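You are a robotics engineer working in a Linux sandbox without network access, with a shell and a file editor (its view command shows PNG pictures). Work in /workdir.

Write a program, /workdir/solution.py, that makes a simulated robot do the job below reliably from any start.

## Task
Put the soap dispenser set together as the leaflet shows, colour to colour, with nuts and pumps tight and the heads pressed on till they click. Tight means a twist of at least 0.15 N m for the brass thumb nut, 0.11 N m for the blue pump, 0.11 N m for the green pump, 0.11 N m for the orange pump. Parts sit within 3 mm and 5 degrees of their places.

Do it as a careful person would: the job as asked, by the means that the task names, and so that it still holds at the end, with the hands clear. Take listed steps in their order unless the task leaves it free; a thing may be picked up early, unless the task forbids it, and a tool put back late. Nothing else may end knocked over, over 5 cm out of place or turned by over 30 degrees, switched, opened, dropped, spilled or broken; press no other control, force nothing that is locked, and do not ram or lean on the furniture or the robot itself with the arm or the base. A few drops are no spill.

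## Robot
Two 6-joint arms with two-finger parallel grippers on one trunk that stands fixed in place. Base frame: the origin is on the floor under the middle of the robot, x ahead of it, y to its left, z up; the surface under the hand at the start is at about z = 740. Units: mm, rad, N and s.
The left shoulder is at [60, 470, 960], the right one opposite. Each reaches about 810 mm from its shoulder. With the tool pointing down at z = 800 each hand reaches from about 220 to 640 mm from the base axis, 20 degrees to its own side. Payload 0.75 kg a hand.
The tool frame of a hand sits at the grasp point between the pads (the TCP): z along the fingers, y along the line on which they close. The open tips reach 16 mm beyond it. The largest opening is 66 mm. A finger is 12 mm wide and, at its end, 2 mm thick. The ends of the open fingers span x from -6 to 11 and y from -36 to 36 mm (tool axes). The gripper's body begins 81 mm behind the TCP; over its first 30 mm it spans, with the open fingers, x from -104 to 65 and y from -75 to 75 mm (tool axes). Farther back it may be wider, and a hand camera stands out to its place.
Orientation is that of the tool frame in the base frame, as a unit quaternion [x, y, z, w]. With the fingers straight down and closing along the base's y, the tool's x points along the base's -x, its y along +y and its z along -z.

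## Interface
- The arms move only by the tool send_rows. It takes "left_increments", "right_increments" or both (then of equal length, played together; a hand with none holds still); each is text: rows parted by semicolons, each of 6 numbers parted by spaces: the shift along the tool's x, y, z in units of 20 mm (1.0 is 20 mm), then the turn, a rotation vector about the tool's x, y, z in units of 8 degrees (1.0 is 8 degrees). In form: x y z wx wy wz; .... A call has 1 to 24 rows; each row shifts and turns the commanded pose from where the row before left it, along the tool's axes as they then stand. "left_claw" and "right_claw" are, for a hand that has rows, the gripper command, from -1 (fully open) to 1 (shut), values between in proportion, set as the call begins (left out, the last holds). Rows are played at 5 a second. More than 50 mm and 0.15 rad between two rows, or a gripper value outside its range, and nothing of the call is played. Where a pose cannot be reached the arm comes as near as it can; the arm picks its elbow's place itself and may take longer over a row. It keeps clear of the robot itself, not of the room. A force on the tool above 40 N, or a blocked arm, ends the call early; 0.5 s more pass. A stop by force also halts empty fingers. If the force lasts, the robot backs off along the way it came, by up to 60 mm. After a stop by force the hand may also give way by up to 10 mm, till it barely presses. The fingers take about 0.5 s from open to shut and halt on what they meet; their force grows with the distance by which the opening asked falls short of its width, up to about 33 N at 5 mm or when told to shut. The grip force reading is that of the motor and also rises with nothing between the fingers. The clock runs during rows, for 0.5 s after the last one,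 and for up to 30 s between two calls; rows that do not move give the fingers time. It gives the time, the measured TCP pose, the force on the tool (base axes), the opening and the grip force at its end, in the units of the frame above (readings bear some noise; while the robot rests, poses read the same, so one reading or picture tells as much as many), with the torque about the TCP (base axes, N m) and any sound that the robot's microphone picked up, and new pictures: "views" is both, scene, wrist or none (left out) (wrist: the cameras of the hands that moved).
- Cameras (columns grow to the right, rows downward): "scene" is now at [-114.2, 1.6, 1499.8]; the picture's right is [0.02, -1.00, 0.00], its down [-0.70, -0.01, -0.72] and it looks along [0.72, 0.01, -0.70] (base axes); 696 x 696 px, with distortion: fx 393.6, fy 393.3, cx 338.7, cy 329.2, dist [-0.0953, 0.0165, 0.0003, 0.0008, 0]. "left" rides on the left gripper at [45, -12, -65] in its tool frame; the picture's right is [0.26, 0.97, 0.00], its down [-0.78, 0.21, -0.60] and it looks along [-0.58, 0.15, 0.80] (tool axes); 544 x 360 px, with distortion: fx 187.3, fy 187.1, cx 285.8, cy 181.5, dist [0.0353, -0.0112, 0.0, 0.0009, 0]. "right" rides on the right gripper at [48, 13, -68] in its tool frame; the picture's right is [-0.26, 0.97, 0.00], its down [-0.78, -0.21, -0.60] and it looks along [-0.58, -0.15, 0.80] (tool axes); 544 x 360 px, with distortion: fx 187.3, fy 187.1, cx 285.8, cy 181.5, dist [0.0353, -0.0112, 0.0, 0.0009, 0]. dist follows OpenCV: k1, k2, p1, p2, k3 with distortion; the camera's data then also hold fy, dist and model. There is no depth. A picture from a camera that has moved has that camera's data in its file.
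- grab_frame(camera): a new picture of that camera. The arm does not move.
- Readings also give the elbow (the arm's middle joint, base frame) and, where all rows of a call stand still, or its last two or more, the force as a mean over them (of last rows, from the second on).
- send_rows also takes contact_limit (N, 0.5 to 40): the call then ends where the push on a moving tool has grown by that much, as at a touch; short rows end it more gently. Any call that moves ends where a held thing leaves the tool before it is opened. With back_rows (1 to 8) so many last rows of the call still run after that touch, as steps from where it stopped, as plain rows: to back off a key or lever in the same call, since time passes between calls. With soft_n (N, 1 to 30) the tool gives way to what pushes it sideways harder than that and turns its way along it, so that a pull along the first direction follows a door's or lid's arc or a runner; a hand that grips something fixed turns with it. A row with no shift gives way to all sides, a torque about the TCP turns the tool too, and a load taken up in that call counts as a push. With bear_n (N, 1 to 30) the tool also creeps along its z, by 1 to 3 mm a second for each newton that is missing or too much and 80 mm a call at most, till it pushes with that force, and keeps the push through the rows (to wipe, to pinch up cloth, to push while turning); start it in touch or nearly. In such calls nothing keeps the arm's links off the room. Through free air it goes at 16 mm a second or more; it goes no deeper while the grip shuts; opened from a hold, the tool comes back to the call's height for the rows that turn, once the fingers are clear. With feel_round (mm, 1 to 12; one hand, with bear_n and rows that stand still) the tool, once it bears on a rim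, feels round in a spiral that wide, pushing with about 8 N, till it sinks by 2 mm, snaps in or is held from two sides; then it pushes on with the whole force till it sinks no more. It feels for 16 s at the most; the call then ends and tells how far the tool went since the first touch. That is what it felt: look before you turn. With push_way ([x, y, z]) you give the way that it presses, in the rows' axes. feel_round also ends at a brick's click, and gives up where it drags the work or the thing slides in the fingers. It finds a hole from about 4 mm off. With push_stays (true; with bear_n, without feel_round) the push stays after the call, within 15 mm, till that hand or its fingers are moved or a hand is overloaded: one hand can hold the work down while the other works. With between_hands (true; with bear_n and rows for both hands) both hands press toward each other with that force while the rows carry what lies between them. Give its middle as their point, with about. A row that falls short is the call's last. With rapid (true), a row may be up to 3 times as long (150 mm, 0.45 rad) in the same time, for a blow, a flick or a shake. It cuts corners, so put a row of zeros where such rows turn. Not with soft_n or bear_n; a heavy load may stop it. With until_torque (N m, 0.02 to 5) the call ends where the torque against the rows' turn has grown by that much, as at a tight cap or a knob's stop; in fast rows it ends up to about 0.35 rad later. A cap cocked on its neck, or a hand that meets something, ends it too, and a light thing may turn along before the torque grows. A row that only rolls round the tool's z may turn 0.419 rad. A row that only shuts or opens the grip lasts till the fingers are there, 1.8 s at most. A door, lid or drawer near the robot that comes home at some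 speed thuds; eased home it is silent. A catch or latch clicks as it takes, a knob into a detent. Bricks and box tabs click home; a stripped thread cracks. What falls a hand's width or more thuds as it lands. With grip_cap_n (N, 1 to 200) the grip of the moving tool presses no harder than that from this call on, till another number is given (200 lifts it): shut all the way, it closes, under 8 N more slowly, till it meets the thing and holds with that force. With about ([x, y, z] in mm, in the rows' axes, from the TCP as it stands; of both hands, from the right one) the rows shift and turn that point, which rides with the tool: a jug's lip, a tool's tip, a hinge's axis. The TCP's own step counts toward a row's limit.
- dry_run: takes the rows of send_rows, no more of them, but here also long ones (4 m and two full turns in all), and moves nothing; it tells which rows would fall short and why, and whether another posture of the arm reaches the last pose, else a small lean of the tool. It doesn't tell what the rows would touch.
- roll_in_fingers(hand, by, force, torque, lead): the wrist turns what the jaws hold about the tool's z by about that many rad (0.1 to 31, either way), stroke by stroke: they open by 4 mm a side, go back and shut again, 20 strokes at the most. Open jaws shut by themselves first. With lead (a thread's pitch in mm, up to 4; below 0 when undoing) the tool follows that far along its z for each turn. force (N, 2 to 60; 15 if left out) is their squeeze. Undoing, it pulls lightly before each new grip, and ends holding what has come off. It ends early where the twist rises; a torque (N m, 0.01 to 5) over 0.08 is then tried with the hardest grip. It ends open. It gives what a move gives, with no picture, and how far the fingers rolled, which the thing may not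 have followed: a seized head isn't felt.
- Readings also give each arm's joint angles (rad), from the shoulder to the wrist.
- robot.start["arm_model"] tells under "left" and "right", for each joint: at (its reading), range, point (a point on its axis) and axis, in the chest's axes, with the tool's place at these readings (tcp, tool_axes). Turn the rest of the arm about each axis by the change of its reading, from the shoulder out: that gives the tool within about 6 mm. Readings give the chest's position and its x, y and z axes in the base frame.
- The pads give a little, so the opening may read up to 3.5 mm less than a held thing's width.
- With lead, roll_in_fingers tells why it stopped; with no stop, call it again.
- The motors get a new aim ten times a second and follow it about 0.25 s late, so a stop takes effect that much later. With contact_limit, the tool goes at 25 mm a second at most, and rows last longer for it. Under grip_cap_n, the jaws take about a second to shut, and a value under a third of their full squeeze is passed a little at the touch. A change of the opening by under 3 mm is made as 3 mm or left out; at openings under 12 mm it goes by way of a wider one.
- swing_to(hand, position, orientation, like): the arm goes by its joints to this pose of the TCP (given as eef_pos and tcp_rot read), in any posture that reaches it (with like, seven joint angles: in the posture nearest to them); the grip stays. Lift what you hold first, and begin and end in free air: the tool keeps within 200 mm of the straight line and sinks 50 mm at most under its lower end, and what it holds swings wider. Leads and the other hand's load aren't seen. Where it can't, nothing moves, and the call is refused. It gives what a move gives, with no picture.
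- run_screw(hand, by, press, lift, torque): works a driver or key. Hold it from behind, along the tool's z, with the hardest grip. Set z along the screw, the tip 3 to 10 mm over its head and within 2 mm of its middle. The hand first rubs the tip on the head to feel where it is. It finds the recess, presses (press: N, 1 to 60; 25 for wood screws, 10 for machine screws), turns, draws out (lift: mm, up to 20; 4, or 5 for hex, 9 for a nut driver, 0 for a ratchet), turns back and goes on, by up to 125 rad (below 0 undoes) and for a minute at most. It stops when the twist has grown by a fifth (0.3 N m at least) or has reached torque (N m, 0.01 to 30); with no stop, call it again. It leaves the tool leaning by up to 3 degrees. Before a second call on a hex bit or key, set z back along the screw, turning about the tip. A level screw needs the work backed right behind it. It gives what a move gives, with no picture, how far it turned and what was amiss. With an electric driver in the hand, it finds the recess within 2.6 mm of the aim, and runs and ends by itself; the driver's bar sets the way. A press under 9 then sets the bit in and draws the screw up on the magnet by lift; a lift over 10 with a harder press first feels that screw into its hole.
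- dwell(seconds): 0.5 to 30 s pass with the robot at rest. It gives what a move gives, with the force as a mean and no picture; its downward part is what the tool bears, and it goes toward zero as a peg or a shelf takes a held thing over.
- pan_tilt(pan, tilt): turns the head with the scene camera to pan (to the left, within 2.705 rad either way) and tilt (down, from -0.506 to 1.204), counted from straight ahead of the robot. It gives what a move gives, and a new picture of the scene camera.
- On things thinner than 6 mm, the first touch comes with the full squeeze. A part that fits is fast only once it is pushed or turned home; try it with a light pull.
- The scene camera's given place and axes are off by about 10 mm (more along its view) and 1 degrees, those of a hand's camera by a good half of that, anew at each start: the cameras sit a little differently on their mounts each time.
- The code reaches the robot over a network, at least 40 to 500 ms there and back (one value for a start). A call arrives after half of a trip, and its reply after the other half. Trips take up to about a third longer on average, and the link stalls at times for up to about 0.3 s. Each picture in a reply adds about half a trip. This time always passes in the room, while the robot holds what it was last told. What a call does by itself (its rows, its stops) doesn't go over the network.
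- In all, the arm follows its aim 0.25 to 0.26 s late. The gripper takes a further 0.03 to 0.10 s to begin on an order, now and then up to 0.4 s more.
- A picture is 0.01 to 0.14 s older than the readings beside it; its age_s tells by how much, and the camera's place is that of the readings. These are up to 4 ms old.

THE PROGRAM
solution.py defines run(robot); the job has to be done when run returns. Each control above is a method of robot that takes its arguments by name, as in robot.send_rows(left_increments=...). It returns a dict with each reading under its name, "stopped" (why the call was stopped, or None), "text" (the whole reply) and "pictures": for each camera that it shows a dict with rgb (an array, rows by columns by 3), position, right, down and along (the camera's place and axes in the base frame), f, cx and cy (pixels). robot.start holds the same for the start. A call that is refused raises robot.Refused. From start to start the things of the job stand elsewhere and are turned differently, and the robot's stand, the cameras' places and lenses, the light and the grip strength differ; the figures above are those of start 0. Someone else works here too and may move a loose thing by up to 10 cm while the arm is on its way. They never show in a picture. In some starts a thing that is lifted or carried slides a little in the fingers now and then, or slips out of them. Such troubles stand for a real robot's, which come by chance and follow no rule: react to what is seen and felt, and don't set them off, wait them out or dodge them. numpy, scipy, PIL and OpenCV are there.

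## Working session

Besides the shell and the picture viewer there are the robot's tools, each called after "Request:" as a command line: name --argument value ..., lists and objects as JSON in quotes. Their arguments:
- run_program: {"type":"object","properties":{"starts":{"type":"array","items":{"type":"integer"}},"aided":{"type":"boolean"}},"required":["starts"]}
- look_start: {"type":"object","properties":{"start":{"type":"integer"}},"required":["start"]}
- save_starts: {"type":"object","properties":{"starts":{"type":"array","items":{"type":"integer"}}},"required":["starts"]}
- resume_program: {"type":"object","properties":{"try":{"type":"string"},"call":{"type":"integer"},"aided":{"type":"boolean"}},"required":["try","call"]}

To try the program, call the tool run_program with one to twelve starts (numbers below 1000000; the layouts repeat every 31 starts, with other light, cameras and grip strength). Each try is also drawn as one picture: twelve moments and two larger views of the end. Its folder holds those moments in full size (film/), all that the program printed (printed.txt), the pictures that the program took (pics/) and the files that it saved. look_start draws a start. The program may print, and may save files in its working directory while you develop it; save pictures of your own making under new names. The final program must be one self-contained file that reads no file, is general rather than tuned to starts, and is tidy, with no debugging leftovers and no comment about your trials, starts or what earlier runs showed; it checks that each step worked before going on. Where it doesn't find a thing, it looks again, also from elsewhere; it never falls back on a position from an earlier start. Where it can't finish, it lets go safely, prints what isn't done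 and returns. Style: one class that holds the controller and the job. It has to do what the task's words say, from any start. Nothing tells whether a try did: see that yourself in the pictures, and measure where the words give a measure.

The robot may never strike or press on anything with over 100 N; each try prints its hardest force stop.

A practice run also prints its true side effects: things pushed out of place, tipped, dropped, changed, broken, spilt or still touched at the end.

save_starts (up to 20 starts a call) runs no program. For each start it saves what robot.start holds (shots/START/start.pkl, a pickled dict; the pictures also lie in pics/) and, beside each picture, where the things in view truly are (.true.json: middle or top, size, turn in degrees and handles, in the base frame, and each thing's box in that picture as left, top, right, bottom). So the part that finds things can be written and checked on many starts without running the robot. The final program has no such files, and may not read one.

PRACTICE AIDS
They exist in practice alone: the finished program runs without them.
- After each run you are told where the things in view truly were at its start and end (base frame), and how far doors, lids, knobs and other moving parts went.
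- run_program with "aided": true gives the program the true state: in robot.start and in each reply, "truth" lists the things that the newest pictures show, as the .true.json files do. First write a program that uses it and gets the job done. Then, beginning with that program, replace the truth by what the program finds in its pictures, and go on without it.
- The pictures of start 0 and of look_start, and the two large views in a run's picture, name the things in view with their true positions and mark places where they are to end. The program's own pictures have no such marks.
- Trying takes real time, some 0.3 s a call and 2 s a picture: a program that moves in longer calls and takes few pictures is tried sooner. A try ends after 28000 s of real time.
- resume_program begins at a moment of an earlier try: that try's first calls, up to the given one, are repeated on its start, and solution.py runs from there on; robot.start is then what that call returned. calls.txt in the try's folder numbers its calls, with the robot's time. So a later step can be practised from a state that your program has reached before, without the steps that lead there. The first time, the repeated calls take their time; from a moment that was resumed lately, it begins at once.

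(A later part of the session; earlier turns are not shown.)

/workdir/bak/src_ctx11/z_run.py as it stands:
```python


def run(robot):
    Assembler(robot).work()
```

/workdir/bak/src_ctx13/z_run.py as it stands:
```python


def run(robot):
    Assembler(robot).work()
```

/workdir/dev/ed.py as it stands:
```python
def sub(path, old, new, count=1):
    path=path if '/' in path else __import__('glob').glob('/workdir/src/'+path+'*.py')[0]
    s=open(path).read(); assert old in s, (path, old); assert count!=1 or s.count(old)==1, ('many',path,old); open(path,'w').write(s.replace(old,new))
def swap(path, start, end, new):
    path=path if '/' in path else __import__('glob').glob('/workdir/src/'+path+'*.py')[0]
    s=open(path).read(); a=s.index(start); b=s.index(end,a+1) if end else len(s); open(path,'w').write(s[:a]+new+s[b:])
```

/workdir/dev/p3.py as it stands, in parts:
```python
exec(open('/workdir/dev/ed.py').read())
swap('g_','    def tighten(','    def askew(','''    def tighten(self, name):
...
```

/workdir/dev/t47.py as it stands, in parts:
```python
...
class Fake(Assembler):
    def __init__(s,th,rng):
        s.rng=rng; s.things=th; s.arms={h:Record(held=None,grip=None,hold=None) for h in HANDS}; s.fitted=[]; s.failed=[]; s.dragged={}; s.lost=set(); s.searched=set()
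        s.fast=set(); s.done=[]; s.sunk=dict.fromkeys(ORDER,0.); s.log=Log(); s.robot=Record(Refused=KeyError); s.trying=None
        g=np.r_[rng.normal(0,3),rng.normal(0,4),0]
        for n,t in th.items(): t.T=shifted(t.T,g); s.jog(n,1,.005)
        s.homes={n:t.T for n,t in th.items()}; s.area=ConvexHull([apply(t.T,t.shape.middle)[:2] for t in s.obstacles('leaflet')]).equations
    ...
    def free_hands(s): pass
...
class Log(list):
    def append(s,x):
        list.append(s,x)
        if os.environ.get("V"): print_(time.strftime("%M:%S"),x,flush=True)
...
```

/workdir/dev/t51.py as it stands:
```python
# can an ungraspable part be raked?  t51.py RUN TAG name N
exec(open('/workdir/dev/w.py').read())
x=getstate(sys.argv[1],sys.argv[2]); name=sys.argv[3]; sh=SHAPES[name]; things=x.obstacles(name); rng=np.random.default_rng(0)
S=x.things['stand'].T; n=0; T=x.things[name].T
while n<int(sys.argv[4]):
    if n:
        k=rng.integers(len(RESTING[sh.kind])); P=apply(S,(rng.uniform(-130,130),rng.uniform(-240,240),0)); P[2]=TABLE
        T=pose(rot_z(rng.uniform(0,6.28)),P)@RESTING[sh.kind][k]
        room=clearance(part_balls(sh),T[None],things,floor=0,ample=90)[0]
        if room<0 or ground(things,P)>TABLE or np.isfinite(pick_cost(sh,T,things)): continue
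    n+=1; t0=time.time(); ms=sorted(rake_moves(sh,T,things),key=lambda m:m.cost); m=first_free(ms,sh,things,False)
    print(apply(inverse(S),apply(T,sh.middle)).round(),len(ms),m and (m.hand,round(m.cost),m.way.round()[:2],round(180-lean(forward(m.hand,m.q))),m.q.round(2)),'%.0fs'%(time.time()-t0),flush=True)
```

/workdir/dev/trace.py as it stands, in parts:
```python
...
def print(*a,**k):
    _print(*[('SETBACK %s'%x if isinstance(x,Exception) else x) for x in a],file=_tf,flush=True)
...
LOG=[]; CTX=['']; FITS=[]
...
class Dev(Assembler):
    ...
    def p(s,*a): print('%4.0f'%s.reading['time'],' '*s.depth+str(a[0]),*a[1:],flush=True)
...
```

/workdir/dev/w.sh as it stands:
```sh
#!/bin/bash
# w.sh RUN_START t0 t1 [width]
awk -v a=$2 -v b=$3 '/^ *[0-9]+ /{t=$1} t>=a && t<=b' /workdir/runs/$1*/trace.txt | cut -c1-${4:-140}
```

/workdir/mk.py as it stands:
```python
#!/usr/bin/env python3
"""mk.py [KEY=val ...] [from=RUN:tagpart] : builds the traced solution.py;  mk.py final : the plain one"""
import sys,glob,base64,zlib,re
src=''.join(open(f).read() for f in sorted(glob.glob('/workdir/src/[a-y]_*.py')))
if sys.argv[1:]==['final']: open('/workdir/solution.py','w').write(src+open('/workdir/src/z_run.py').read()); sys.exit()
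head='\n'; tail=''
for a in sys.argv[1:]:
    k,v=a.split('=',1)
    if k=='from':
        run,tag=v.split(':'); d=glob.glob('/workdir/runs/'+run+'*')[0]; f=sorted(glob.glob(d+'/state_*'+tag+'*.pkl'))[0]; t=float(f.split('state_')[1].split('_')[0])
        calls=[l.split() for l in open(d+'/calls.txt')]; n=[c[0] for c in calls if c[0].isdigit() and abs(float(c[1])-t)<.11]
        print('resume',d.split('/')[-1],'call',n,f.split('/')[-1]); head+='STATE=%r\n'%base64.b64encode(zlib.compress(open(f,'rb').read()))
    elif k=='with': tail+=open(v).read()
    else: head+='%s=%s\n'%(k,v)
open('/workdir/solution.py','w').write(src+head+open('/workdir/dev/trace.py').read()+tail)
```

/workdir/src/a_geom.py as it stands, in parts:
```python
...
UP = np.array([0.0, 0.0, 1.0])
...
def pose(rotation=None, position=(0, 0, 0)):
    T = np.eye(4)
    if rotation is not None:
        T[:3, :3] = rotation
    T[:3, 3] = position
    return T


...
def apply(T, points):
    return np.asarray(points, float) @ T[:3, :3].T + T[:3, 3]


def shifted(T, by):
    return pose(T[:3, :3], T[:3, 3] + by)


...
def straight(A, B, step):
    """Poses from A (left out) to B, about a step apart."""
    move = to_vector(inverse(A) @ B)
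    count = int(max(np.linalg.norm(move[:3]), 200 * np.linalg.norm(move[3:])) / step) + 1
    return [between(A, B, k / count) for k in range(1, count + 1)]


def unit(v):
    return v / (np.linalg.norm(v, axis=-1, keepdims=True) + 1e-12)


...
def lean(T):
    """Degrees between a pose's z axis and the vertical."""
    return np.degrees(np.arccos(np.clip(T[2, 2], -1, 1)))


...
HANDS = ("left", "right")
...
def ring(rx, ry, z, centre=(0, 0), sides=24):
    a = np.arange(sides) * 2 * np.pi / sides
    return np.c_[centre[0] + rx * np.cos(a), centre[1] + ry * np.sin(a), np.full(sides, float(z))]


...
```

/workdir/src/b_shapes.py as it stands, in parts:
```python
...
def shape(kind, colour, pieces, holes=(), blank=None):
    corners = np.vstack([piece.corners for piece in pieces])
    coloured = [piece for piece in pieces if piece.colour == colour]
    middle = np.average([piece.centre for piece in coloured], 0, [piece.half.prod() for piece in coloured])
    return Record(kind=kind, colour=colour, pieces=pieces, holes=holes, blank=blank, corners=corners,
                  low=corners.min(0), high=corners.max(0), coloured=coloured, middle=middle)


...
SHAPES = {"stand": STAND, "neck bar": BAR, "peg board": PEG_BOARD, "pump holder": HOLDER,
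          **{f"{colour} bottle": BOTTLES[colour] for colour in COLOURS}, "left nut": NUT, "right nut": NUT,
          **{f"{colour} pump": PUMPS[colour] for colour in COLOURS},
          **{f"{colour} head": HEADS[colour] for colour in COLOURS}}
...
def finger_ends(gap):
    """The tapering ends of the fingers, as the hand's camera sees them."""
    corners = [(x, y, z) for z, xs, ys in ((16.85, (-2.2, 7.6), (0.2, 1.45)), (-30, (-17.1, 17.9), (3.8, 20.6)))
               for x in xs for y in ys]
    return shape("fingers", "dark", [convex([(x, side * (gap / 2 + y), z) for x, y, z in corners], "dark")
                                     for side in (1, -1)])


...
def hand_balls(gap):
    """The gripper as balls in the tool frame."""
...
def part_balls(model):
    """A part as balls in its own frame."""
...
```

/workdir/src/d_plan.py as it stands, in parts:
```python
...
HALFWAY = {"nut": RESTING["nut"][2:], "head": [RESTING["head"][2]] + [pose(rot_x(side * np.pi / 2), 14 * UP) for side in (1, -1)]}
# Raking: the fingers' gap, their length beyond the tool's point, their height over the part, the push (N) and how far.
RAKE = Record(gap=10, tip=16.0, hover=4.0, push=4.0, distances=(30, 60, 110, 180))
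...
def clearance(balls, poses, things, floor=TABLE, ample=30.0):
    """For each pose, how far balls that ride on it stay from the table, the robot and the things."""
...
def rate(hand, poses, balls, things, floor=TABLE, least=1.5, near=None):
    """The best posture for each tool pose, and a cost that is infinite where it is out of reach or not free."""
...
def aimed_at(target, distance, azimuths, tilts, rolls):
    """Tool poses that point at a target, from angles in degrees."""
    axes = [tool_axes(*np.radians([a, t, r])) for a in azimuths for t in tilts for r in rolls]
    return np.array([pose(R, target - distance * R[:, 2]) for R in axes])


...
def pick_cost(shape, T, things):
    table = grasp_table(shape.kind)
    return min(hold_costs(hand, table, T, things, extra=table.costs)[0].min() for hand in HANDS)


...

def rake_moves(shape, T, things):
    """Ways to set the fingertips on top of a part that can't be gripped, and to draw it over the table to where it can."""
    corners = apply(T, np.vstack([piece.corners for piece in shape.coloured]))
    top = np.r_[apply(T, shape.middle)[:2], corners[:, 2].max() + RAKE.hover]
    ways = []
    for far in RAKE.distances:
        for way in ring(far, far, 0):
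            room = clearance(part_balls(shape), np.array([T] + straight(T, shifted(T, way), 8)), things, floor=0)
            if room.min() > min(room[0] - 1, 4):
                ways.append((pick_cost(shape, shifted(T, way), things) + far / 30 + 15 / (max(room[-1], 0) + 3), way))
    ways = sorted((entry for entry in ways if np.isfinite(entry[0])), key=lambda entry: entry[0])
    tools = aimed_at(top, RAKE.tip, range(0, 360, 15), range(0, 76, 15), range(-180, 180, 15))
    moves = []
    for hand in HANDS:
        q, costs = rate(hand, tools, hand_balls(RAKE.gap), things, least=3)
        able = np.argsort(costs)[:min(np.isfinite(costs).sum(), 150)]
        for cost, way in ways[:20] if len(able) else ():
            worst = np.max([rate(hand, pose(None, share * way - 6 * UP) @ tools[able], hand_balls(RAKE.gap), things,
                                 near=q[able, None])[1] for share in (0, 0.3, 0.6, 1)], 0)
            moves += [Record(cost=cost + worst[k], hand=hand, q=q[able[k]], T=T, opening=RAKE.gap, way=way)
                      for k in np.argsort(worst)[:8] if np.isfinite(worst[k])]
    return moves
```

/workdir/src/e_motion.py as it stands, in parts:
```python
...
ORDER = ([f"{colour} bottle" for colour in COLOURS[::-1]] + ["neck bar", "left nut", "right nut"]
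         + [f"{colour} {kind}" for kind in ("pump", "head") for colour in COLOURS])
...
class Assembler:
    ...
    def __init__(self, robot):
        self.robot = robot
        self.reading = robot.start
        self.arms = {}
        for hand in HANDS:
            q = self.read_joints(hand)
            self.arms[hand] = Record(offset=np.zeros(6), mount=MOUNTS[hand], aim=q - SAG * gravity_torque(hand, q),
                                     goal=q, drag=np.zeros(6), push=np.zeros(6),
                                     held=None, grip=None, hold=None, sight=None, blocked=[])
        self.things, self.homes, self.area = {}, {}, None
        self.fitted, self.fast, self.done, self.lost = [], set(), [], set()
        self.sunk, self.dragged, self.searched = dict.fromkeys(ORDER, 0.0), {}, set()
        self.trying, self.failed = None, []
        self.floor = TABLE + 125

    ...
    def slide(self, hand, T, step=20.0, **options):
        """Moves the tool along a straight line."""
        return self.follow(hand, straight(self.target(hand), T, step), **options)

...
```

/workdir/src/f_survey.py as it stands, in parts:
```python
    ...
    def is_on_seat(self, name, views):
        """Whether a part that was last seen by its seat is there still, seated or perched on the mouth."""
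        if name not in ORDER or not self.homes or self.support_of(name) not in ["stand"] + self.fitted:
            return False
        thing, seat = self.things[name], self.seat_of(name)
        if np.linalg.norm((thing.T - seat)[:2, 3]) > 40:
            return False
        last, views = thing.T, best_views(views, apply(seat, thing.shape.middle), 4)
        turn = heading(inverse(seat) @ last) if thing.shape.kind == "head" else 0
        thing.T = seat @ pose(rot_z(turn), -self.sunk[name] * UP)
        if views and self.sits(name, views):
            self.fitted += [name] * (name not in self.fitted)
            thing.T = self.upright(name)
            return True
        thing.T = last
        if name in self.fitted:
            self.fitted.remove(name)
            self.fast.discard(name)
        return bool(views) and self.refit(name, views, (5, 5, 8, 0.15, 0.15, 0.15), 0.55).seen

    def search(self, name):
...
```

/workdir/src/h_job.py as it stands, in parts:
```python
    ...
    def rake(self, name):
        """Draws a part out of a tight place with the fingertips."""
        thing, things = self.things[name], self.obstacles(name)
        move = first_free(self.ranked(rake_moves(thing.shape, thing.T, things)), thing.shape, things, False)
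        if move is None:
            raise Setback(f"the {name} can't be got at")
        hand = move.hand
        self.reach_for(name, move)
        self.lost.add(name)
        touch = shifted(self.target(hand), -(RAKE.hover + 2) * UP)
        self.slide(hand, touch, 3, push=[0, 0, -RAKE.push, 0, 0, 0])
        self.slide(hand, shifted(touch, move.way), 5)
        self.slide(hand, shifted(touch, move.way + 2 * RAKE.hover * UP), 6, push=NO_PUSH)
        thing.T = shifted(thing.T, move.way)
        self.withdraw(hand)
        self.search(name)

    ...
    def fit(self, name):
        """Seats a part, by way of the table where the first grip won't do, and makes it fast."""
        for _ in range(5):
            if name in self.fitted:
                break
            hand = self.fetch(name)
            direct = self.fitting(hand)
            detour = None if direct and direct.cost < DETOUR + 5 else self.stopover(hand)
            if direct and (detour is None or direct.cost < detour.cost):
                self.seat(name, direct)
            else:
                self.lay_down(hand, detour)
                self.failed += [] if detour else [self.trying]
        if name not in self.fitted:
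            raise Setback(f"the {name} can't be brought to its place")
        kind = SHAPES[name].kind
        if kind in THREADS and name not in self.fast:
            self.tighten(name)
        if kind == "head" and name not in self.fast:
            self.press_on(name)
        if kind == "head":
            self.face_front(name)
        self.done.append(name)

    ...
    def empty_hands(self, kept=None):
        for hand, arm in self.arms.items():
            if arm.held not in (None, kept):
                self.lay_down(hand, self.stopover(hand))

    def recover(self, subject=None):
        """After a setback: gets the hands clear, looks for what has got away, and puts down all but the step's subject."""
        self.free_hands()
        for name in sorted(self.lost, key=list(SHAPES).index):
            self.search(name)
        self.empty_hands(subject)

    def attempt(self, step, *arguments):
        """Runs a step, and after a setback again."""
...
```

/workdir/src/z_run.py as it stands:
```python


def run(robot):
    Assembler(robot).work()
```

View /workdir/runs/068_start176/film.png

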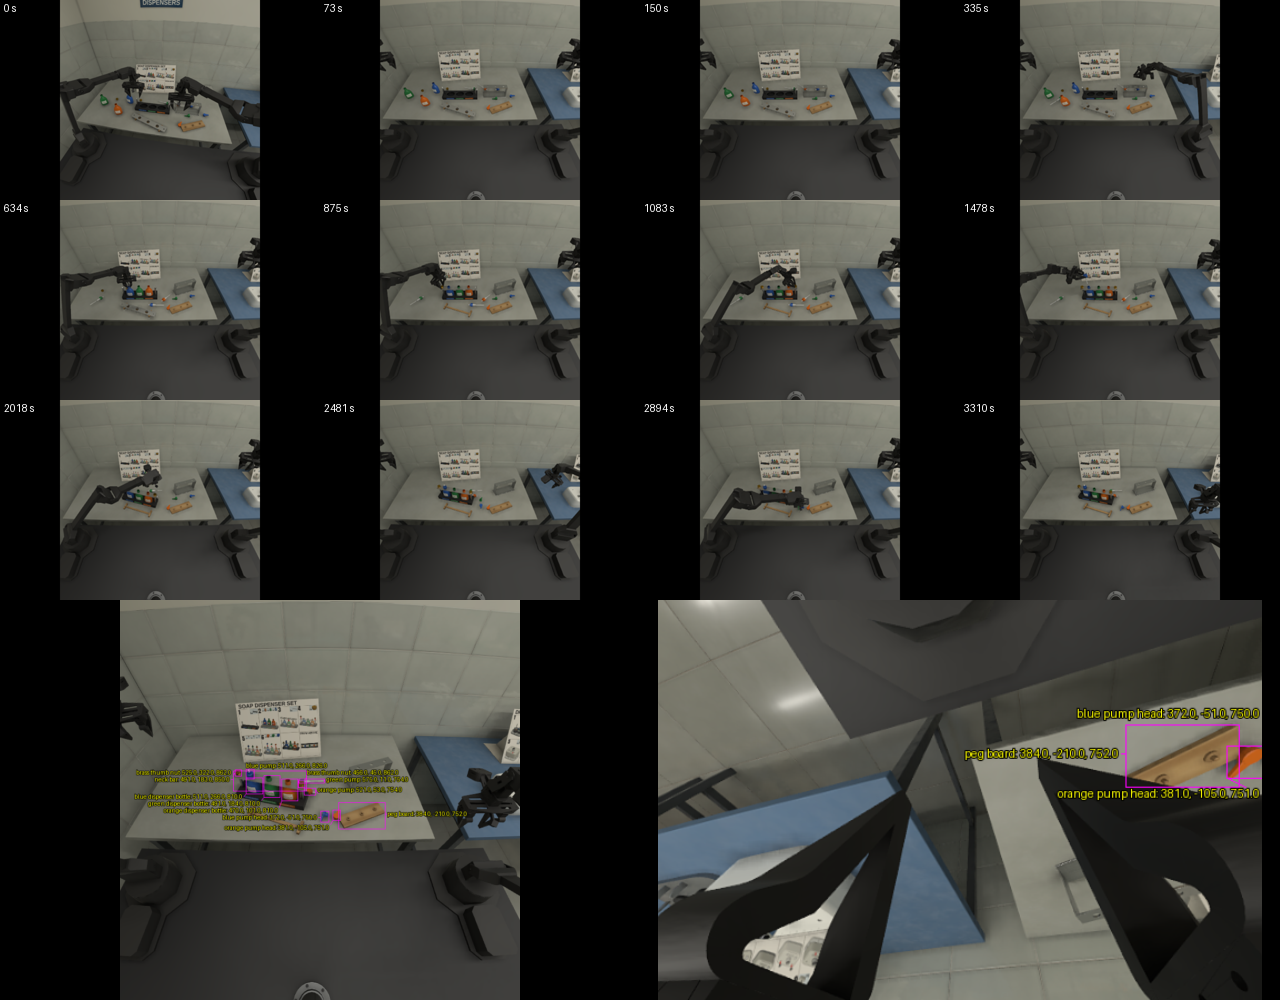

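```bash
cd /workdir; dev/w.sh 068_start176 2799 3310 170 | grep -v "refit [a-z]* [a-z]* *0\.[5-9]" | head -60; cat dev/x8.py
```

```text
2804 grip 0.56/-0.8 gap 15.8 d [-1.2 -0.  -0.4] [-1. -1.  2.] err [-0.1  2.5  0.7] l89/90
2808 grip 0.78/-0.6 gap 15.8 d [ 0.7  0.  -0.1] [-0. -0.  1.] err [0.  2.  0.3] l89/90
2808 LAY_DOWN right right c12 w16 tilt24 e1.14
2813  grip 0.76/-0.6 gap 15.8 d [0.  0.1 0. ] [-0.  0. -0.] err [0.8 2.9 1.2] l90/91
2822  SEARCH green head
2855   found green head [-0.3  2.5  1.7] l90/90
2855 REACH_FOR green head left c8 w6 tilt47 e1.27
2874  refit rest 0.33/0.9 d [0. 0. 0.] err [-1.3 -2.   1.3] l0/0
SETBACK something is in the left hand's way
2878 RECOVER green head
2885 REACH_FOR green head left c10 w6 tilt16 e1.05
2895  refit rest 0.05/-0.3 d [0. 0. 0.] err [-1.3 -2.   1.3] l0/0
2902 grip 0.62/-0.8 gap 5.9 d [-0.  -0.2  0.2] [-0.  0.  0.] err [ 2.8  2.  -0.5] l90/90
2906 grip 0.64/-0.8 gap 5.9 d [ 0.  -0.  -0.1] [ 0. -0. -0.] err [ 1.9  2.4 -0.2] l91/91
2906 SEAT green head left c3 w6 tilt90 e1.91
2912  grip 0.67/-0.8 gap 5.9 d [ 0.1  0.2 -0.1] [ 0. -0. -0.] err [-0.   2.6  0.3] l0/1
2912  refit green pump 0.00/0.0 d [0. 0. 0.] err [-0.2  3.2 -0. ] l89/88
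2912  PEEK left green pump
2915   grip 0.70/-0.8 gap 5.9 d [-0.2 -0.  -0.1] [ 0.  0. -0.] err [1.6 2.5 0.7] l0/1
2920  grip 0.69/-0.9 gap 5.9 d [0.3 0.  0.1] [-0. -0. -0.] err [0.6 2.7 1.1] l0/1
2922  peck [0.4 1.6 0.9]
2926  peck [-1.3  4.  -8.1]
2929  LEAVE left green head
2933   refit green head 0.15/-0.3 d [0. 0. 0.] err [ 43.    2.4 -11.7] l0/37
SETBACK the green head doesn't seem to sit right
2933 RECOVER green head
     ! heard: thud, thud, thud
2937  SEARCH stand
2960   found stand [-0.1  2.2  0.1] l0/0
2960  SEARCH green head
SETBACK the green head is not to be found
3127 RECOVER green head
3136  SEARCH green head
SETBACK the green head is not to be found

class Exp(Dev):
    def swing(s,hand,q):
        super().swing(hand,q); s.p('swing',hand,np.degrees(q).round(),s.tool(hand)[:3,3].round(),'gap',s.gap(hand),s.reading[hand+'_wrist_force'],s.true('neck bar'))
def run(robot):
    x=Exp(robot)
    try:
        x.recover('neck bar'); x.look('left'); x.travel('left',x.fitting('left').rise[-1]); x.look('left')
    except Exception: print(''.join(traceback.format_exc().splitlines(True)[-9:]))
    finally: pickle.dump(LOG[-150:],open('log.pkl','wb'))
```

```bash
cd /workdir && python - <<'E'
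exec(open('dev/ed.py').read())
sub('h','''        """Seats a part, by way of the table where the first grip won't do, and makes it fast."""
''','''        """Seats a part, by way of the table where the first grip won't do, and makes it fast.

        An earlier part that has been knocked off its seat comes first.
        """
        for earlier in ORDER[:ORDER.index(name)]:
            if earlier not in self.fitted:
                self.empty_hands(earlier)
                self.fit(earlier)
''')
sub('h','''        self.free_hands()
        for name in sorted(self.lost''','''        self.free_hands()
        if "neck bar" in self.lost:
            self.lost.update(["stand"] + self.fitted)
        for name in sorted(self.lost''')
sub('f','''            self.fitted.remove(name)
            self.fast.discard(name)
''','''            self.fitted.remove(name)
            self.fast.discard(name)
            self.done.discard(name)
''')
sub('e','self.fitted, self.fast, self.done, self.lost = [], set(), [], set()','self.fitted, self.fast, self.done, self.lost = [], set(), set(), set()')
sub('h','self.done.append(name)','self.done.add(name)')
E
sed -i 's/s.done=\[\]/s.done=set()/' dev/t47.py
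cat > dev/x9.py <<'E'

RAKE.distances=(60,)
def run(robot):
    x=Dev(robot)
    try:
        x.attempt(x.survey)
        for name in ['green head','blue head','left nut','orange head','right nut','green pump']:
            for k in range(3 if 'pump' not in name else 1):
                T=x.things[name].T
                try: x.recover(); x.rake(name)
                except Setback as e: print(e); continue
                x.p('RAKED',name,'way',x.trying.way[:2],'went',(x.things[name].T-T)@np.r_[SHAPES[name].middle,1],'lean %.0f -> %.0f'%(lean(T),lean(x.things[name].T)))
    except Exception: print(''.join(traceback.format_exc().splitlines(True)[-9:]))
    finally: pickle.dump(LOG[-150:],open('log.pkl','wb'))
E
./mk.py TRIES=6 with=dev/x9.py
```

```text
(no output)
```

Request:
run_program --starts '[10,14,26]' --aided true

```text
start 10: the program ran to its end; ended at 1001 s after 585 calls; force stops 0; side effects: none; picture: runs/069_start10/film.png
truly, at the start (base frame, mm): neck bar middle [257.0, -29.0, 759.0], turned -87.0 degrees; blue dispenser bottle middle [360.0, 393.0, 800.0], turned 153.0 degrees; green dispenser bottle middle [405.0, 205.0, 800.0], turned 126.0 degrees; orange dispenser bottle middle [243.0, 328.0, 800.0], turned 67.0 degrees; brass thumb nut middle [542.0, 53.0, 748.0], turned -146.0 degrees; brass thumb nut middle [342.0, 76.0, 748.0], turned 179.0 degrees; blue pump middle [564.0, -78.0, 754.0], turned -40.0 degrees; blue pump head middle [317.0, -84.0, 751.0], turned 161.0 degrees; green pump middle [604.0, -311.0, 754.0], turned 17.0 degrees; green pump head middle [290.0, -439.0, 751.0], turned 163.0 degrees; orange pump middle [434.0, -363.0, 754.0], turned 93.0 degrees; orange pump head middle [402.0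, -516.0, 751.0], turned 6.0 degrees; bar rest middle [257.0, -29.0, 748.0], turned -87.0 degrees; dispenser stand middle [418.0, -50.0, 803.0], turned -90.0 degrees; pump holder middle [508.0, -388.0, 794.0], turned -75.0 degrees; peg board middle [342.0, -417.0, 752.0], turned -80.0 degrees
truly, at the end (base frame, mm): neck bar middle [257.0, -29.0, 759.0], turned -87.0 degrees; blue dispenser bottle middle [360.0, 393.0, 800.0], turned 153.0 degrees; green dispenser bottle middle [405.0, 205.0, 800.0], turned 126.0 degrees; orange dispenser bottle middle [243.0, 328.0, 800.0], turned 67.0 degrees; brass thumb nut middle [538.0, 62.0, 748.0], turned -141.0 degrees; brass thumb nut middle [315.0, 123.0, 748.0], turned 174.0 degrees; blue pump middle [564.0, -78.0, 754.0], turned -40.0 degrees; blue pump head middle [339.0, -26.0, 751.0], turned 160.0 degrees; green pump middle [602.0, -299.0, 754.0], turned 99.0 degrees; green pump head middle [248.0, -446.0, 751.0], turned 112.0 degrees; orange pump middle [434.0, -363.0, 754.0], turned 93.0 degrees; orange pump head middle [402.0, -516.0, 751.0], turned 6.0 degrees; pump holder middle [508.0, -388.0, 794.0], turned -75.0 degrees; peg board middle [342.0, -417.0, 752.0], turned -80.0 degrees; dispenser stand middle [418.0, -50.0, 803.0], turned -90.0 degrees; bar rest middle [257.0, -29.0, 748.0], turned -87.0 degrees

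start 14: the program ran to its end; ended at 836 s after 502 calls; force stops 0; side effects: none; picture: runs/069_start14/film.png
truly, at the start (base frame, mm): neck bar middle [358.0, 77.0, 759.0], turned -87.0 degrees; blue dispenser bottle middle [278.0, 288.0, 800.0], turned -172.0 degrees; green dispenser bottle middle [613.0, 248.0, 800.0], turned 145.0 degrees; orange dispenser bottle middle [363.0, 520.0, 800.0], turned 170.0 degrees; brass thumb nut middle [606.0, -74.0, 748.0], turned 149.0 degrees; brass thumb nut middle [463.0, 426.0, 748.0], turned 151.0 degrees; blue pump middle [400.0, -483.0, 754.0], turned 129.0 degrees; green pump middle [236.0, -303.0, 754.0], turned 96.0 degrees; green pump head middle [246.0, -126.0, 751.0], turned 161.0 degrees; orange pump middle [608.0, -6.0, 754.0], turned 60.0 degrees; orange pump head middle [343.0, -380.0, 763.0], turned 71.0 degrees; peg board middle [365.0, -304.0, 752.0], turned -91.0 degrees; pump holder middle [488.0, -270.0, 794.0], turned -90.0 degrees; bar rest middle [358.0, 77.0, 748.0], turned -87.0 degrees; dispenser stand middle [468.0, 50.0, 803.0], turned -90.0 degrees
truly, at the end (base frame, mm): neck bar middle [358.0, 77.0, 759.0], turned -87.0 degrees; blue dispenser bottle middle [278.0, 288.0, 800.0], turned -172.0 degrees; green dispenser bottle middle [613.0, 248.0, 800.0], turned 145.0 degrees; orange dispenser bottle middle [363.0, 520.0, 800.0], turned 170.0 degrees; brass thumb nut middle [606.0, -74.0, 748.0], turned 149.0 degrees; brass thumb nut middle [542.0, 527.0, 748.0], turned 149.0 degrees; blue pump middle [400.0, -483.0, 754.0], turned 129.0 degrees; blue pump head middle [566.0, -280.0, 748.0], turned 10.0 degrees; green pump middle [247.0, -299.0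, 754.0], turned 14.0 degrees; green pump head middle [273.0, -124.0, 751.0], turned 6.0 degrees; orange pump middle [608.0, -6.0, 754.0], turned 60.0 degrees; orange pump head middle [302.0, -505.0, 751.0], turned -159.0 degrees; peg board middle [359.0, -330.0, 752.0], turned -89.0 degrees; pump holder middle [487.0, -272.0, 794.0], turned -90.0 degrees

start 26: the program ran to its end; ended at 946 s after 479 calls; force stops 1, the hardest at 40 N; side effects: none; picture: runs/069_start26/film.png
truly, at the start (base frame, mm): neck bar middle [329.0, 8.0, 759.0], turned -88.0 degrees; blue dispenser bottle middle [586.0, 73.0, 800.0], turned 134.0 degrees; green dispenser bottle middle [442.0, 393.0, 800.0], turned 166.0 degrees; orange dispenser bottle middle [303.0, 232.0, 800.0], turned -58.0 degrees; brass thumb nut middle [435.0, 307.0, 748.0], turned -73.0 degrees; brass thumb nut middle [538.0, 351.0, 748.0], turned -30.0 degrees; blue pump middle [555.0, -177.0, 754.0], turned -173.0 degrees; blue pump head middle [595.0, -247.0, 751.0], turned 44.0 degrees; green pump head middle [301.0, -191.0, 751.0], turned -93.0 degrees; orange pump middle [465.0, -315.0, 754.0], turned 19.0 degrees; orange pump head middle [235.0, -363.0, 751.0], turned -31.0 degrees; bar rest middle [329.0, 8.0, 748.0], turned -88.0 degrees; dispenser stand middle [468.0, 0.0, 803.0], turned -90.0 degrees; peg board middle [348.0, -310.0, 752.0], turned -90.0 degrees; pump holder middle [492.0, -342.0, 794.0], turned -96.0 degrees
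truly, at the end (base frame, mm): neck bar middle [329.0, 8.0, 759.0], turned -88.0 degrees; blue dispenser bottle middle [586.0, 73.0, 800.0], turned 134.0 degrees; green dispenser bottle middle [442.0, 393.0, 800.0], turned 166.0 degrees; orange dispenser bottle middle [303.0, 232.0, 800.0], turned -58.0 degrees; brass thumb nut middle [521.0, 248.0, 748.0], turned -73.0 degrees; brass thumb nut middle [587.0, 495.0, 748.0], turned -32.0 degrees; blue pump middle [555.0, -177.0, 754.0], turned -173.0 degrees; blue pump head middle [595.0, -247.0, 751.0], turned 44.0 degrees; green pump middle [565.0, -393.0, 754.0], turned -16.0 degrees; green pump head middle [288.0, -208.0, 748.0], turned -80.0 degrees; orange pump middle [465.0, -315.0, 754.0], turned 19.0 degrees; orange pump head middle [286.0, -324.0, 751.0], turned 112.0 degrees; pump holder middle [492.0, -342.0, 794.0], turned -96.0 degrees; peg board middle [348.0, -310.0, 752.0], turned -90.0 degrees
```

```bash
cd /workdir; for s in 10 14 26; do echo == $s; grep -E "RAKED|SETBACK|REACH_FOR|!|Error" runs/069_start$s/trace.txt | cut -c1-130; done
```

```text
== 10
 232  REACH_FOR green head right c5 w0 tilt15 e2.37
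 274 RAKED green head way [-30.  52.] went [-11.9  13.6  -3.3   0. ] lean 0 -> 69
 278  REACH_FOR green head right c13 w0 tilt15 e2.41
 316 RAKED green head way [ -0. -60.] went [ 19.3 -15.8   3.9   0. ] lean 69 -> 0
 320  REACH_FOR green head right c4 w0 tilt30 e2.14
 363 RAKED green head way [-60.   0.] went [-53.7  -0.3   0.3   0. ] lean 0 -> 0
 367  REACH_FOR blue head right c4 w0 tilt0 e1.63
 429 RAKED blue head way [15.5 58. ] went [19.2 56.5 -0.7  0. ] lean 0 -> 0
 434  REACH_FOR blue head right c4 w0 tilt0 e1.31
 496 RAKED blue head way [ -0. -60.] went [ -1.6 -56.4   0.9   0. ] lean 0 -> 0
 500  REACH_FOR blue head right c4 w0 tilt0 e1.58
 561 RAKED blue head way [ 0. 60.] went [ 5.1 57.9 -0.6  0. ] lean 0 -> 0
 566  REACH_FOR left nut left c6 w0 tilt15 e1.23
 611 RAKED left nut way [-30.  52.] went [-28.5  48.8  -0.8   0. ] lean 0 -> 0
 614  REACH_FOR left nut left c6 w0 tilt0 e1.74
 656 RAKED left nut way [-30.  52.] went [-28.8  49.2   2.1   0. ] lean 0 -> 0
 659  REACH_FOR left nut left c5 w0 tilt0 e1.99
 722 RAKED left nut way [ 30. -52.] went [ 31.1 -49.9  -0.7   0. ] lean 0 -> 0
 725  REACH_FOR orange head right c5 w0 tilt30 e1.74
SETBACK there is no room to take the orange head that way
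 742  REACH_FOR orange head right c5 w0 tilt30 e1.75
SETBACK there is no room to take the orange head that way
 755  REACH_FOR orange head right c5 w0 tilt30 e1.75
SETBACK there is no room to take the orange head that way
 767  REACH_FOR right nut left c6 w0 tilt30 e0.99
 830 RAKED right nut way [ 0. 60.] went [-3.7  6.5 -1.2  0. ] lean 0 -> 0
 833  REACH_FOR right nut left c6 w0 tilt30 e1.05
 894 RAKED right nut way [15.5 58. ] went [ 0.9 -3.2  0.4  0. ] lean 0 -> 0
 896  REACH_FOR right nut left c6 w0 tilt30 e1.03
 958 RAKED right nut way [15.5 58. ] went [0.1 5.4 0.5 0. ] lean 0 -> 0
 961  REACH_FOR green pump right c5 w0 tilt15 e1.22
1001 RAKED green pump way [15.5 58. ] went [-1.7 16.6 -0.3  0. ] lean 88 -> 89
== 14
 225  REACH_FOR green head right c4 w0 tilt15 e1.71
 264 RAKED green head way [ 52. -30.] went [-9.3 -1.5  0.8  0. ] lean 0 -> 0
 268  REACH_FOR green head right c4 w0 tilt15 e1.77
 331 RAKED green head way [42.4 42.4] went [22.1  2.5 -3.3  0. ] lean 0 -> 90
 335  REACH_FOR green head right c5 w0 tilt15 e1.68
 369 RAKED green head way [ 58.  -15.5] went [17.   2.  -4.4  0. ] lean 90 -> 180
 373  REACH_FOR blue head right c6 w0 tilt15 e1.00
 407 RAKED blue head way [ 15.5 -58. ] went [ 0.8 -7.8 -0.2  0. ] lean 0 -> 29
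 411  REACH_FOR blue head right c5 w0 tilt15 e1.01
 448 RAKED blue head way [ 15.5 -58. ] went [-0.   0.4 -0.9  0. ] lean 29 -> 29
 451  REACH_FOR blue head right c5 w0 tilt15 e1.01
 487 RAKED blue head way [ 15.5 -58. ] went [ 0.  -0.1 -0.1  0. ] lean 29 -> 29
 491  REACH_FOR left nut left c5 w0 tilt0 e1.88
 530 RAKED left nut way [60.  0.] went [60.4 -1.2 -0.1  0. ] lean 0 -> 0
 533  REACH_FOR left nut left c5 w0 tilt0 e1.60
 574 RAKED left nut way [15.5 58. ] went [15.2 49.7  0.3  0. ] lean 0 -> 0
 576  REACH_FOR left nut left c5 w0 tilt0 e1.53
 616 RAKED left nut way [ 0. 60.] went [ 2.7 53.8 -0.1  0. ] lean 0 -> 0
 618  REACH_FOR orange head right c4 w0 tilt0 e2.31
 661 RAKED orange head way [-30. -52.] went [-19.5 -63.3 -14.7   0. ] lean 0 -> 90
 664  REACH_FOR orange head right c5 w0 tilt30 e2.02
 702 RAKED orange head way [-60.   0.] went [-19.6  -2.   -3.5   0. ] lean 90 -> 180
 706  REACH_FOR orange head right c4 w0 tilt15 e2.32
 745 RAKED orange head way [ -0. -60.] went [  2.1 -54.7  -0.6   0. ] lean 180 -> 180
 748  REACH_FOR right nut right c7 w0 tilt30 e0.86
SETBACK there is no room to take the right nut that way
 764  REACH_FOR right nut right c7 w0 tilt30 e0.87
SETBACK there is no room to take the right nut that way
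 778  REACH_FOR right nut right c7 w0 tilt45 e1.10
SETBACK there is no room to take the right nut that way
 795  REACH_FOR green pump right c4 w0 tilt15 e2.38
 836 RAKED green pump way [42.4 42.4] went [17.   3.8 -1.1  0. ] lean 90 -> 89
== 26
 263  REACH_FOR green head right c4 w0 tilt0 e1.98
 307 RAKED green head way [-42.4 -42.4] went [-15.5 -23.3  -4.    0. ] lean 0 -> 69
 312  REACH_FOR green head right c13 w0 tilt0 e2.09
 353 RAKED green head way [-15.5  58. ] went [ 0.1 16.7  3.5  0. ] lean 69 -> 29
 357  REACH_FOR green head right c4 w0 tilt15 e1.80
 399 RAKED green head way [-30. -52.] went [ -0.6 -16.   -3.7   0. ] lean 29 -> 69
 403  REACH_FOR blue head right c6 w0 tilt45 e1.11
SETBACK there is no room to take the blue head that way
 424  REACH_FOR blue head right c6 w0 tilt45 e1.10
SETBACK there is no room to take the blue head that way
 440  REACH_FOR blue head right c6 w0 tilt45 e1.11
SETBACK there is no room to take the blue head that way
 459  REACH_FOR left nut left c5 w0 tilt0 e1.45
 508 RAKED left nut way [30. 52.] went [27.3 45.1  1.7  0. ] lean 0 -> 0
 511  REACH_FOR left nut left c5 w0 tilt0 e1.34
 556 RAKED left nut way [15.5 58. ] went [15.8 51.3 -0.4  0. ] lean 0 -> 0
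 559  REACH_FOR left nut left c5 w0 tilt0 e1.27
 601 RAKED left nut way [ 0. 60.] went [ 1.7 49.8 -0.1  0. ] lean 0 -> 0
 605  REACH_FOR orange head right c4 w0 tilt15 e2.40
     ! 624 STOP send stopped in row 11 (right hand): the force on the tool passed its limit at 40 N (the readin [ 411.  536. 1153.
SETBACK the right arm stopped: stopped in row 11 (right hand): the force on the tool passed its limit at 40 N (the readings are fr
 653  REACH_FOR orange head right c4 w0 tilt15 e2.26
 696 RAKED orange head way [ 0. 60.] went [24.7 86.3  0.4  0. ] lean 0 -> 0
 700  REACH_FOR orange head right c4 w0 tilt15 e2.12
 744 RAKED orange head way [ -0. -60.] went [ 28.  -50.8  -7.2   0. ] lean 0 -> 180
 749  REACH_FOR right nut left c5 w0 tilt15 e1.61
 798 RAKED right nut way [-15.5 -58. ] went [-14.2 -52.5  -0.6   0. ] lean 0 -> 0
 801  REACH_FOR right nut left c5 w0 tilt0 e1.82
 848 RAKED right nut way [52. 30.] went [48.6 23.   0.5  0. ] lean 0 -> 0
 851  REACH_FOR right nut left c5 w0 tilt0 e1.67
 898 RAKED right nut way [ 52. -30.] went [ 50.5 -28.7   0.1   0. ] lean 0 -> 0
 901  REACH_FOR green pump right c6 w0 tilt15 e1.18
 946 RAKED green pump way [ 15.5 -58. ] went [-17.3   4.4   6.1   0. ] lean 79 -> 89
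```

```bash
cd /workdir && dev/w.sh 069_start26 604 655 220; grep -n "^4[0-9][0-9] \|^3[0-9][0-9] " runs/069_start26/calls.txt | awk '$2>612 && $2<630'
```

```text
 605 RAKE orange head
 605  REACH_FOR orange head right c4 w0 tilt15 e2.40
 614   refit orange head 0.85/0.0 d [ 0.5  0.1 -0.3] err [6.5 5.6 1.2] l0/0
 617   refit orange head 0.92/0.1 d [-0.  -0.1 -0.6] err [6.5 5.5 0.6] l0/0
 617   refit peg board 0.77/-0.9 d [-0.1 -1.2 -0.2] err [ 5.9  6.  -0.4] l0/0
     ! 624 STOP send stopped in row 11 (right hand): the force on the tool passed its limit at 40 N (the readin [ 411.  536. 1153.] [ 270. -327.  780.]
SETBACK the right arm stopped: stopped in row 11 (right hand): the force on the tool passed its limit at 40 N (the readings are from after the stop); the commanded pose is now the measured one
 624 RECOVER
 632  SEARCH orange head
 653   found orange head [5.6 5.5 1.5] l0/0
 653 RAKE orange head
 653  REACH_FOR orange head right c4 w0 tilt15 e2.26
307:307 613.3 s swing_to
308:308 614.4 s send_rows
309:309 616.1 s send_rows
310:310 617.2 s send_rows
311:311 619.7 s send_rows
312:312 620.9 s send_rows
313:313 624.0 s send_rows
314:314 625.5 s send_rows
315:315 627.0 s send_rows
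316:316 628.1 s swing_to
```

```bash
cd /workdir && export OMP_NUM_THREADS=1 OPENBLAS_NUM_THREADS=1 && python - <<'E'
exec(open('dev/ed.py').read())
swap('d','def rake_moves',None,'''def rake_ways(shape, T, things):
    """Shifts over the table, each with a cost, after which a part can be gripped."""
    ways = []
    for way in (way for far in RAKE.distances for way in ring(far, far, 0)):
        room = clearance(part_balls(shape), np.array([T] + straight(T, shifted(T, way), 8)), things, floor=0)
        if room.min() > min(room[0] - 1, 4):
            ways.append((pick_cost(shape, shifted(T, way), things) + np.linalg.norm(way) / 30 + 15 / max(room[-1], 3), way))
    return sorted((entry for entry in ways if np.isfinite(entry[0])), key=lambda entry: entry[0])[:20]


def rake_moves(shape, T, things):
    """Ways to shift a part with the fingertips: set down behind it, or where there is no room for that, on top of it."""
    corners = apply(T, np.vstack([piece.corners for piece in shape.coloured]))
    middle, (foot, top), balls = apply(T, shape.middle), np.sort(corners[:, 2])[[0, -1]], hand_balls(RAKE.gap)
    tools = aimed_at(np.zeros(3), 0, range(0, 360, 15), range(0, 76, 15), range(-180, 180, 15))
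    tips = tools[:, :3, :3] @ finger_ends(RAKE.gap).corners.T
    lowest = tips[:, 2:] < tips[:, 2:].min(2, keepdims=True) + 1.5
    tools[:, :3, 3] = np.r_[middle[:2], top + RAKE.hover] - (tips * lowest).sum(2) / lowest.sum(2)
    moves, ways, part = [], rake_ways(shape, T, things), Record(shape=shape, T=T)
    for hand in HANDS:
        costs = rate(hand, tools, balls, things, least=3)[1]
        able = tools[np.argsort(costs)[:min(np.isfinite(costs).sum(), 200)]]
        for cost, way in ways if len(able) else ():
            behind = (((corners - middle) @ unit(way)).min() - 12) * unit(way) + (foot + 5 - top) * UP
            for extra, start, stroke, push in ((0, behind, way + 8 * unit(way), 0), (4, np.zeros(3), way, RAKE.push)):
                q, first = rate(hand, pose(None, start) @ able, balls, things + [part])
                worst = np.max([first] + [rate(hand, pose(None, start + share * stroke - RAKE.hover * UP) @ able, balls,
                                               things, near=q[:, None])[1] for share in (0, 0.3, 0.6, 1)], 0)
                moves += [Record(cost=cost + extra + worst[k], hand=hand, q=q[k], T=T, opening=RAKE.gap, way=stroke, push=push)
                          for k in np.argsort(worst)[:6] if np.isfinite(worst[k])]
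    return moves


''')
swap('d','# Raking:','SWEEP =','''# Raking: the fingers' gap, the height from which they are set down, their push (N) on top of a part, and how far it goes.
RAKE = Record(gap=12, hover=4.0, push=6.0, distances=(30, 60, 110, 180))
''')
sub('h','''-(RAKE.hover + 2) * UP)
        self.slide(hand, touch, 3, push=[0, 0, -RAKE.push, 0, 0, 0])''','''-RAKE.hover * UP)
        self.slide(hand, touch, 3, push=[0, 0, -move.push, 0, 0, 0])''')
E
sed -i 's/m.way.round()\[:2\]/m.push,m.way.round()[:2]/' dev/t51.py; python dev/t51.py 067_start176 02444 "green head" 25 2>&1 | cut -c1-150
```

```text
[-66.  24.  10.] 6 ('left', 22, 6.0, array([-78., -78.]), 30, array([ 0.87,  0.73,  1.5 , -0.61,  1.05, -1.14])) 2s
[-121.  159.   10.] 240 ('left', 12, 0, array([-33.,  19.]), 30, array([ 0.71,  0.62,  1.84, -0.67,  0.91, -0.91])) 6s
[-75.  74.  10.] 108 ('left', 11, 0, array([ -59., -102.]), 45, array([0.24, 0.57, 2.18, 1.91, 0.57, 0.81])) 4s
[  83. -133.   14.] 2 ('right', 18, 6.0, array([-30., -52.]), 60, array([ 0.64,  1.1 ,  1.  ,  1.49,  0.35, -2.22])) 1s
[-100.  -82.   10.] 234 ('left', 15, 0, array([ -59., -102.]), 30, array([ 0.88,  0.66,  1.74, -0.79,  0.42,  1.3 ])) 5s
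[  78. -114.   11.] 0 None 1s
[109. -50.  11.] 13 ('left', 23, 6.0, array([  0., 180.]), 45, array([ 0.4 ,  1.11,  0.84,  0.84,  0.84, -0.07])) 2s
[111. -44.  11.] 15 ('left', 18, 6.0, array([  0., 180.]), 45, array([ 0.4 ,  1.09,  0.88,  0.86,  0.83, -0.61])) 1s
[117. -30.  14.] 74 ('left', 12, 6.0, array([16., 58.]), 60, array([ 0.32,  1.09,  1.03,  1.32,  0.84, -1.08])) 3s
[ 65. 100.  14.] 24 ('left', 13, 6.0, array([ 28., 106.]), 30, array([0.22, 0.97, 1.03, 0.56, 1.23, 2.62])) 5s
[ 127. -156.   11.] 0 None 1s
[85.  1. 14.] 0 None 3s
[ 64. 208.  10.] 240 ('left', 12, 0, array([ 0., 38.]), 15, array([0.16, 0.86, 1.24, 0.3 , 1.02, 1.58])) 4s
[67. 41. 11.] 0 None 1s
[ 103. -221.   11.] 64 ('right', 17, 0, array([10., 37.]), 45, array([ 0.74,  1.01,  1.12, -0.98,  0.61,  2.24])) 1s
[ 78. 179.  11.] 192 ('left', 14, 0, array([-59.,  34.]), 30, array([0.09, 0.94, 1.16, 0.62, 0.95, 1.32])) 4s
[59. 99. 11.] 33 ('left', 14, 6.0, array([  0., 110.]), 45, array([0.13, 1.05, 0.97, 0.8 , 1.34, 0.64])) 2s
[ 57. -96.  11.] 0 None 1s
[ 136. -140.   11.] 0 None 1s
[ 66. -19.  11.] 0 None 1s
[ 72. -60.  11.] 0 None 1s
[ 110. -207.   11.] 6 ('right', 22, 6.0, array([-174.,  -47.]), 45, array([ 0.67,  1.01,  1.04, -0.32,  0.33, -0.38])) 1s
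[ 81. -96.  14.] 0 None 1s
[-70. -51.  10.] 72 ('left', 17, 6.0, array([-52., -30.]), 15, array([ 0.84,  0.72,  1.43, -0.27,  0.83, -2.4 ])) 4s
[-110.    4.   10.] 90 ('left', 13, 0, array([ -0., -38.]), 15, array([ 0.68,  0.52,  1.92,  0.07,  0.44, -0.17])) 4s
```

```bash
cd /workdir && cat > dev/x9.py <<'E'

RAKE.distances=(70,); _rm=rake_moves; MODE=[0]; _aim=aimed_at
def rake_moves(*a):
    global aimed_at
    aimed_at=lambda t,d,az,ti,ro:_aim(t,d,az,(30,45),ro)
    try: return [m for m in _rm(*a) if (m.push>0)==MODE[0]]
    finally: aimed_at=_aim
def run(robot):
    x=Dev(robot)
    try:
        x.attempt(x.survey)
        for name in ['green head','blue head','left nut','right nut','green pump']:
            for k in (1,0,1) if 'head' in name else (1,0):
                T=x.things[name].T; MODE[0]=k
                try: x.recover(); x.rake(name)
                except Setback as e: print(e); continue
                x.p('RAKED',name,'push',k,'way',x.trying.way[:2],'went',(x.things[name].T-T)@np.r_[SHAPES[name].middle,1],'lean %.0f -> %.0f'%(lean(T),lean(x.things[name].T)))
    except Exception: print(''.join(traceback.format_exc().splitlines(True)[-9:]))
    finally: pickle.dump(LOG[-150:],open('log.pkl','wb'))
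E
./mk.py TRIES=6 with=dev/x9.py
```

```text
(no output)
```

Request:
run_program --starts '[10,14]' --aided true

```text
start 10: the program ran to its end; ended at 856 s after 496 calls; force stops 0; side effects: none; picture: runs/070_start10/film.png
truly, at the start (base frame, mm): neck bar middle [257.0, -29.0, 759.0], turned -87.0 degrees; blue dispenser bottle middle [360.0, 393.0, 800.0], turned 153.0 degrees; green dispenser bottle middle [405.0, 205.0, 800.0], turned 126.0 degrees; orange dispenser bottle middle [243.0, 328.0, 800.0], turned 67.0 degrees; brass thumb nut middle [542.0, 53.0, 748.0], turned -146.0 degrees; brass thumb nut middle [342.0, 76.0, 748.0], turned 179.0 degrees; blue pump middle [564.0, -78.0, 754.0], turned -40.0 degrees; blue pump head middle [317.0, -84.0, 751.0], turned 161.0 degrees; green pump middle [604.0, -311.0, 754.0], turned 17.0 degrees; green pump head middle [290.0, -439.0, 751.0], turned 163.0 degrees; orange pump middle [434.0, -363.0, 754.0], turned 93.0 degrees; orange pump head middle [402.0, -516.0, 751.0], turned 6.0 degrees; bar rest middle [257.0, -29.0, 748.0], turned -87.0 degrees; dispenser stand middle [418.0, -50.0, 803.0], turned -90.0 degrees; pump holder middle [508.0, -388.0, 794.0], turned -75.0 degrees; peg board middle [342.0, -417.0, 752.0], turned -80.0 degrees
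truly, at the end (base frame, mm): neck bar middle [257.0, -29.0, 759.0], turned -87.0 degrees; blue dispenser bottle middle [360.0, 393.0, 800.0], turned 153.0 degrees; green dispenser bottle middle [405.0, 205.0, 800.0], turned 126.0 degrees; orange dispenser bottle middle [243.0, 328.0, 800.0], turned 67.0 degrees; brass thumb nut middle [526.0, 133.0, 752.0], turned -148.0 degrees; brass thumb nut middle [315.0, 138.0, 752.0], turned -174.0 degrees; blue pump middle [564.0, -78.0, 754.0], turned -40.0 degrees; blue pump head middle [311.0, -78.0, 748.0], turned 178.0 degrees; green pump middle [601.0, -298.0, 754.0], turned 102.0 degrees; green pump head middle [252.0, -464.0, 748.0], turned 107.0 degrees; orange pump middle [434.0, -363.0, 754.0], turned 93.0 degrees; orange pump head middle [402.0, -516.0, 751.0], turned 6.0 degrees; pump holder middle [508.0, -388.0, 794.0], turned -75.0 degrees; peg board middle [342.0, -417.0, 752.0], turned -80.0 degrees; dispenser stand middle [418.0, -50.0, 803.0], turned -90.0 degrees; leaflet middle [715.0, 27.0, 873.0], turned -100.0 degrees

start 14: the program ran to its end; ended at 767 s after 466 calls; force stops 0; side effects: none; picture: runs/070_start14/film.png
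truly, at the start (base frame, mm): neck bar middle [358.0, 77.0, 759.0], turned -87.0 degrees; blue dispenser bottle middle [278.0, 288.0, 800.0], turned -172.0 degrees; green dispenser bottle middle [613.0, 248.0, 800.0], turned 145.0 degrees; orange dispenser bottle middle [363.0, 520.0, 800.0], turned 170.0 degrees; brass thumb nut middle [606.0, -74.0, 748.0], turned 149.0 degrees; brass thumb nut middle [463.0, 426.0, 748.0], turned 151.0 degrees; blue pump middle [400.0, -483.0, 754.0], turned 129.0 degrees; green pump middle [236.0, -303.0, 754.0], turned 96.0 degrees; green pump head middle [246.0, -126.0, 751.0], turned 161.0 degrees; orange pump middle [608.0, -6.0, 754.0], turned 60.0 degrees; orange pump head middle [343.0, -380.0, 763.0], turned 71.0 degrees; peg board middle [365.0, -304.0, 752.0], turned -91.0 degrees; pump holder middle [488.0, -270.0, 794.0], turned -90.0 degrees; bar rest middle [358.0, 77.0, 748.0], turned -87.0 degrees; dispenser stand middle [468.0, 50.0, 803.0], turned -90.0 degrees
truly, at the end (base frame, mm): neck bar middle [358.0, 77.0, 759.0], turned -87.0 degrees; blue dispenser bottle middle [278.0, 288.0, 800.0], turned -172.0 degrees; green dispenser bottle middle [613.0, 248.0, 800.0], turned 145.0 degrees; orange dispenser bottle middle [363.0, 520.0, 800.0], turned 170.0 degrees; brass thumb nut middle [668.0, -180.0, 748.0], turned 160.0 degrees; brass thumb nut middle [488.0, 410.0, 748.0], turned 144.0 degrees; blue pump middle [400.0, -483.0, 754.0], turned 129.0 degrees; green pump middle [264.0, -242.0, 754.0], turned 150.0 degrees; green pump head middle [304.0, -194.0, 751.0], turned -15.0 degrees; orange pump middle [608.0, -6.0, 754.0], turned 60.0 degrees; orange pump head middle [343.0, -380.0, 763.0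], turned 71.0 degrees; peg board middle [365.0, -304.0, 752.0], turned -91.0 degrees; pump holder middle [488.0, -270.0, 794.0], turned -90.0 degrees
```

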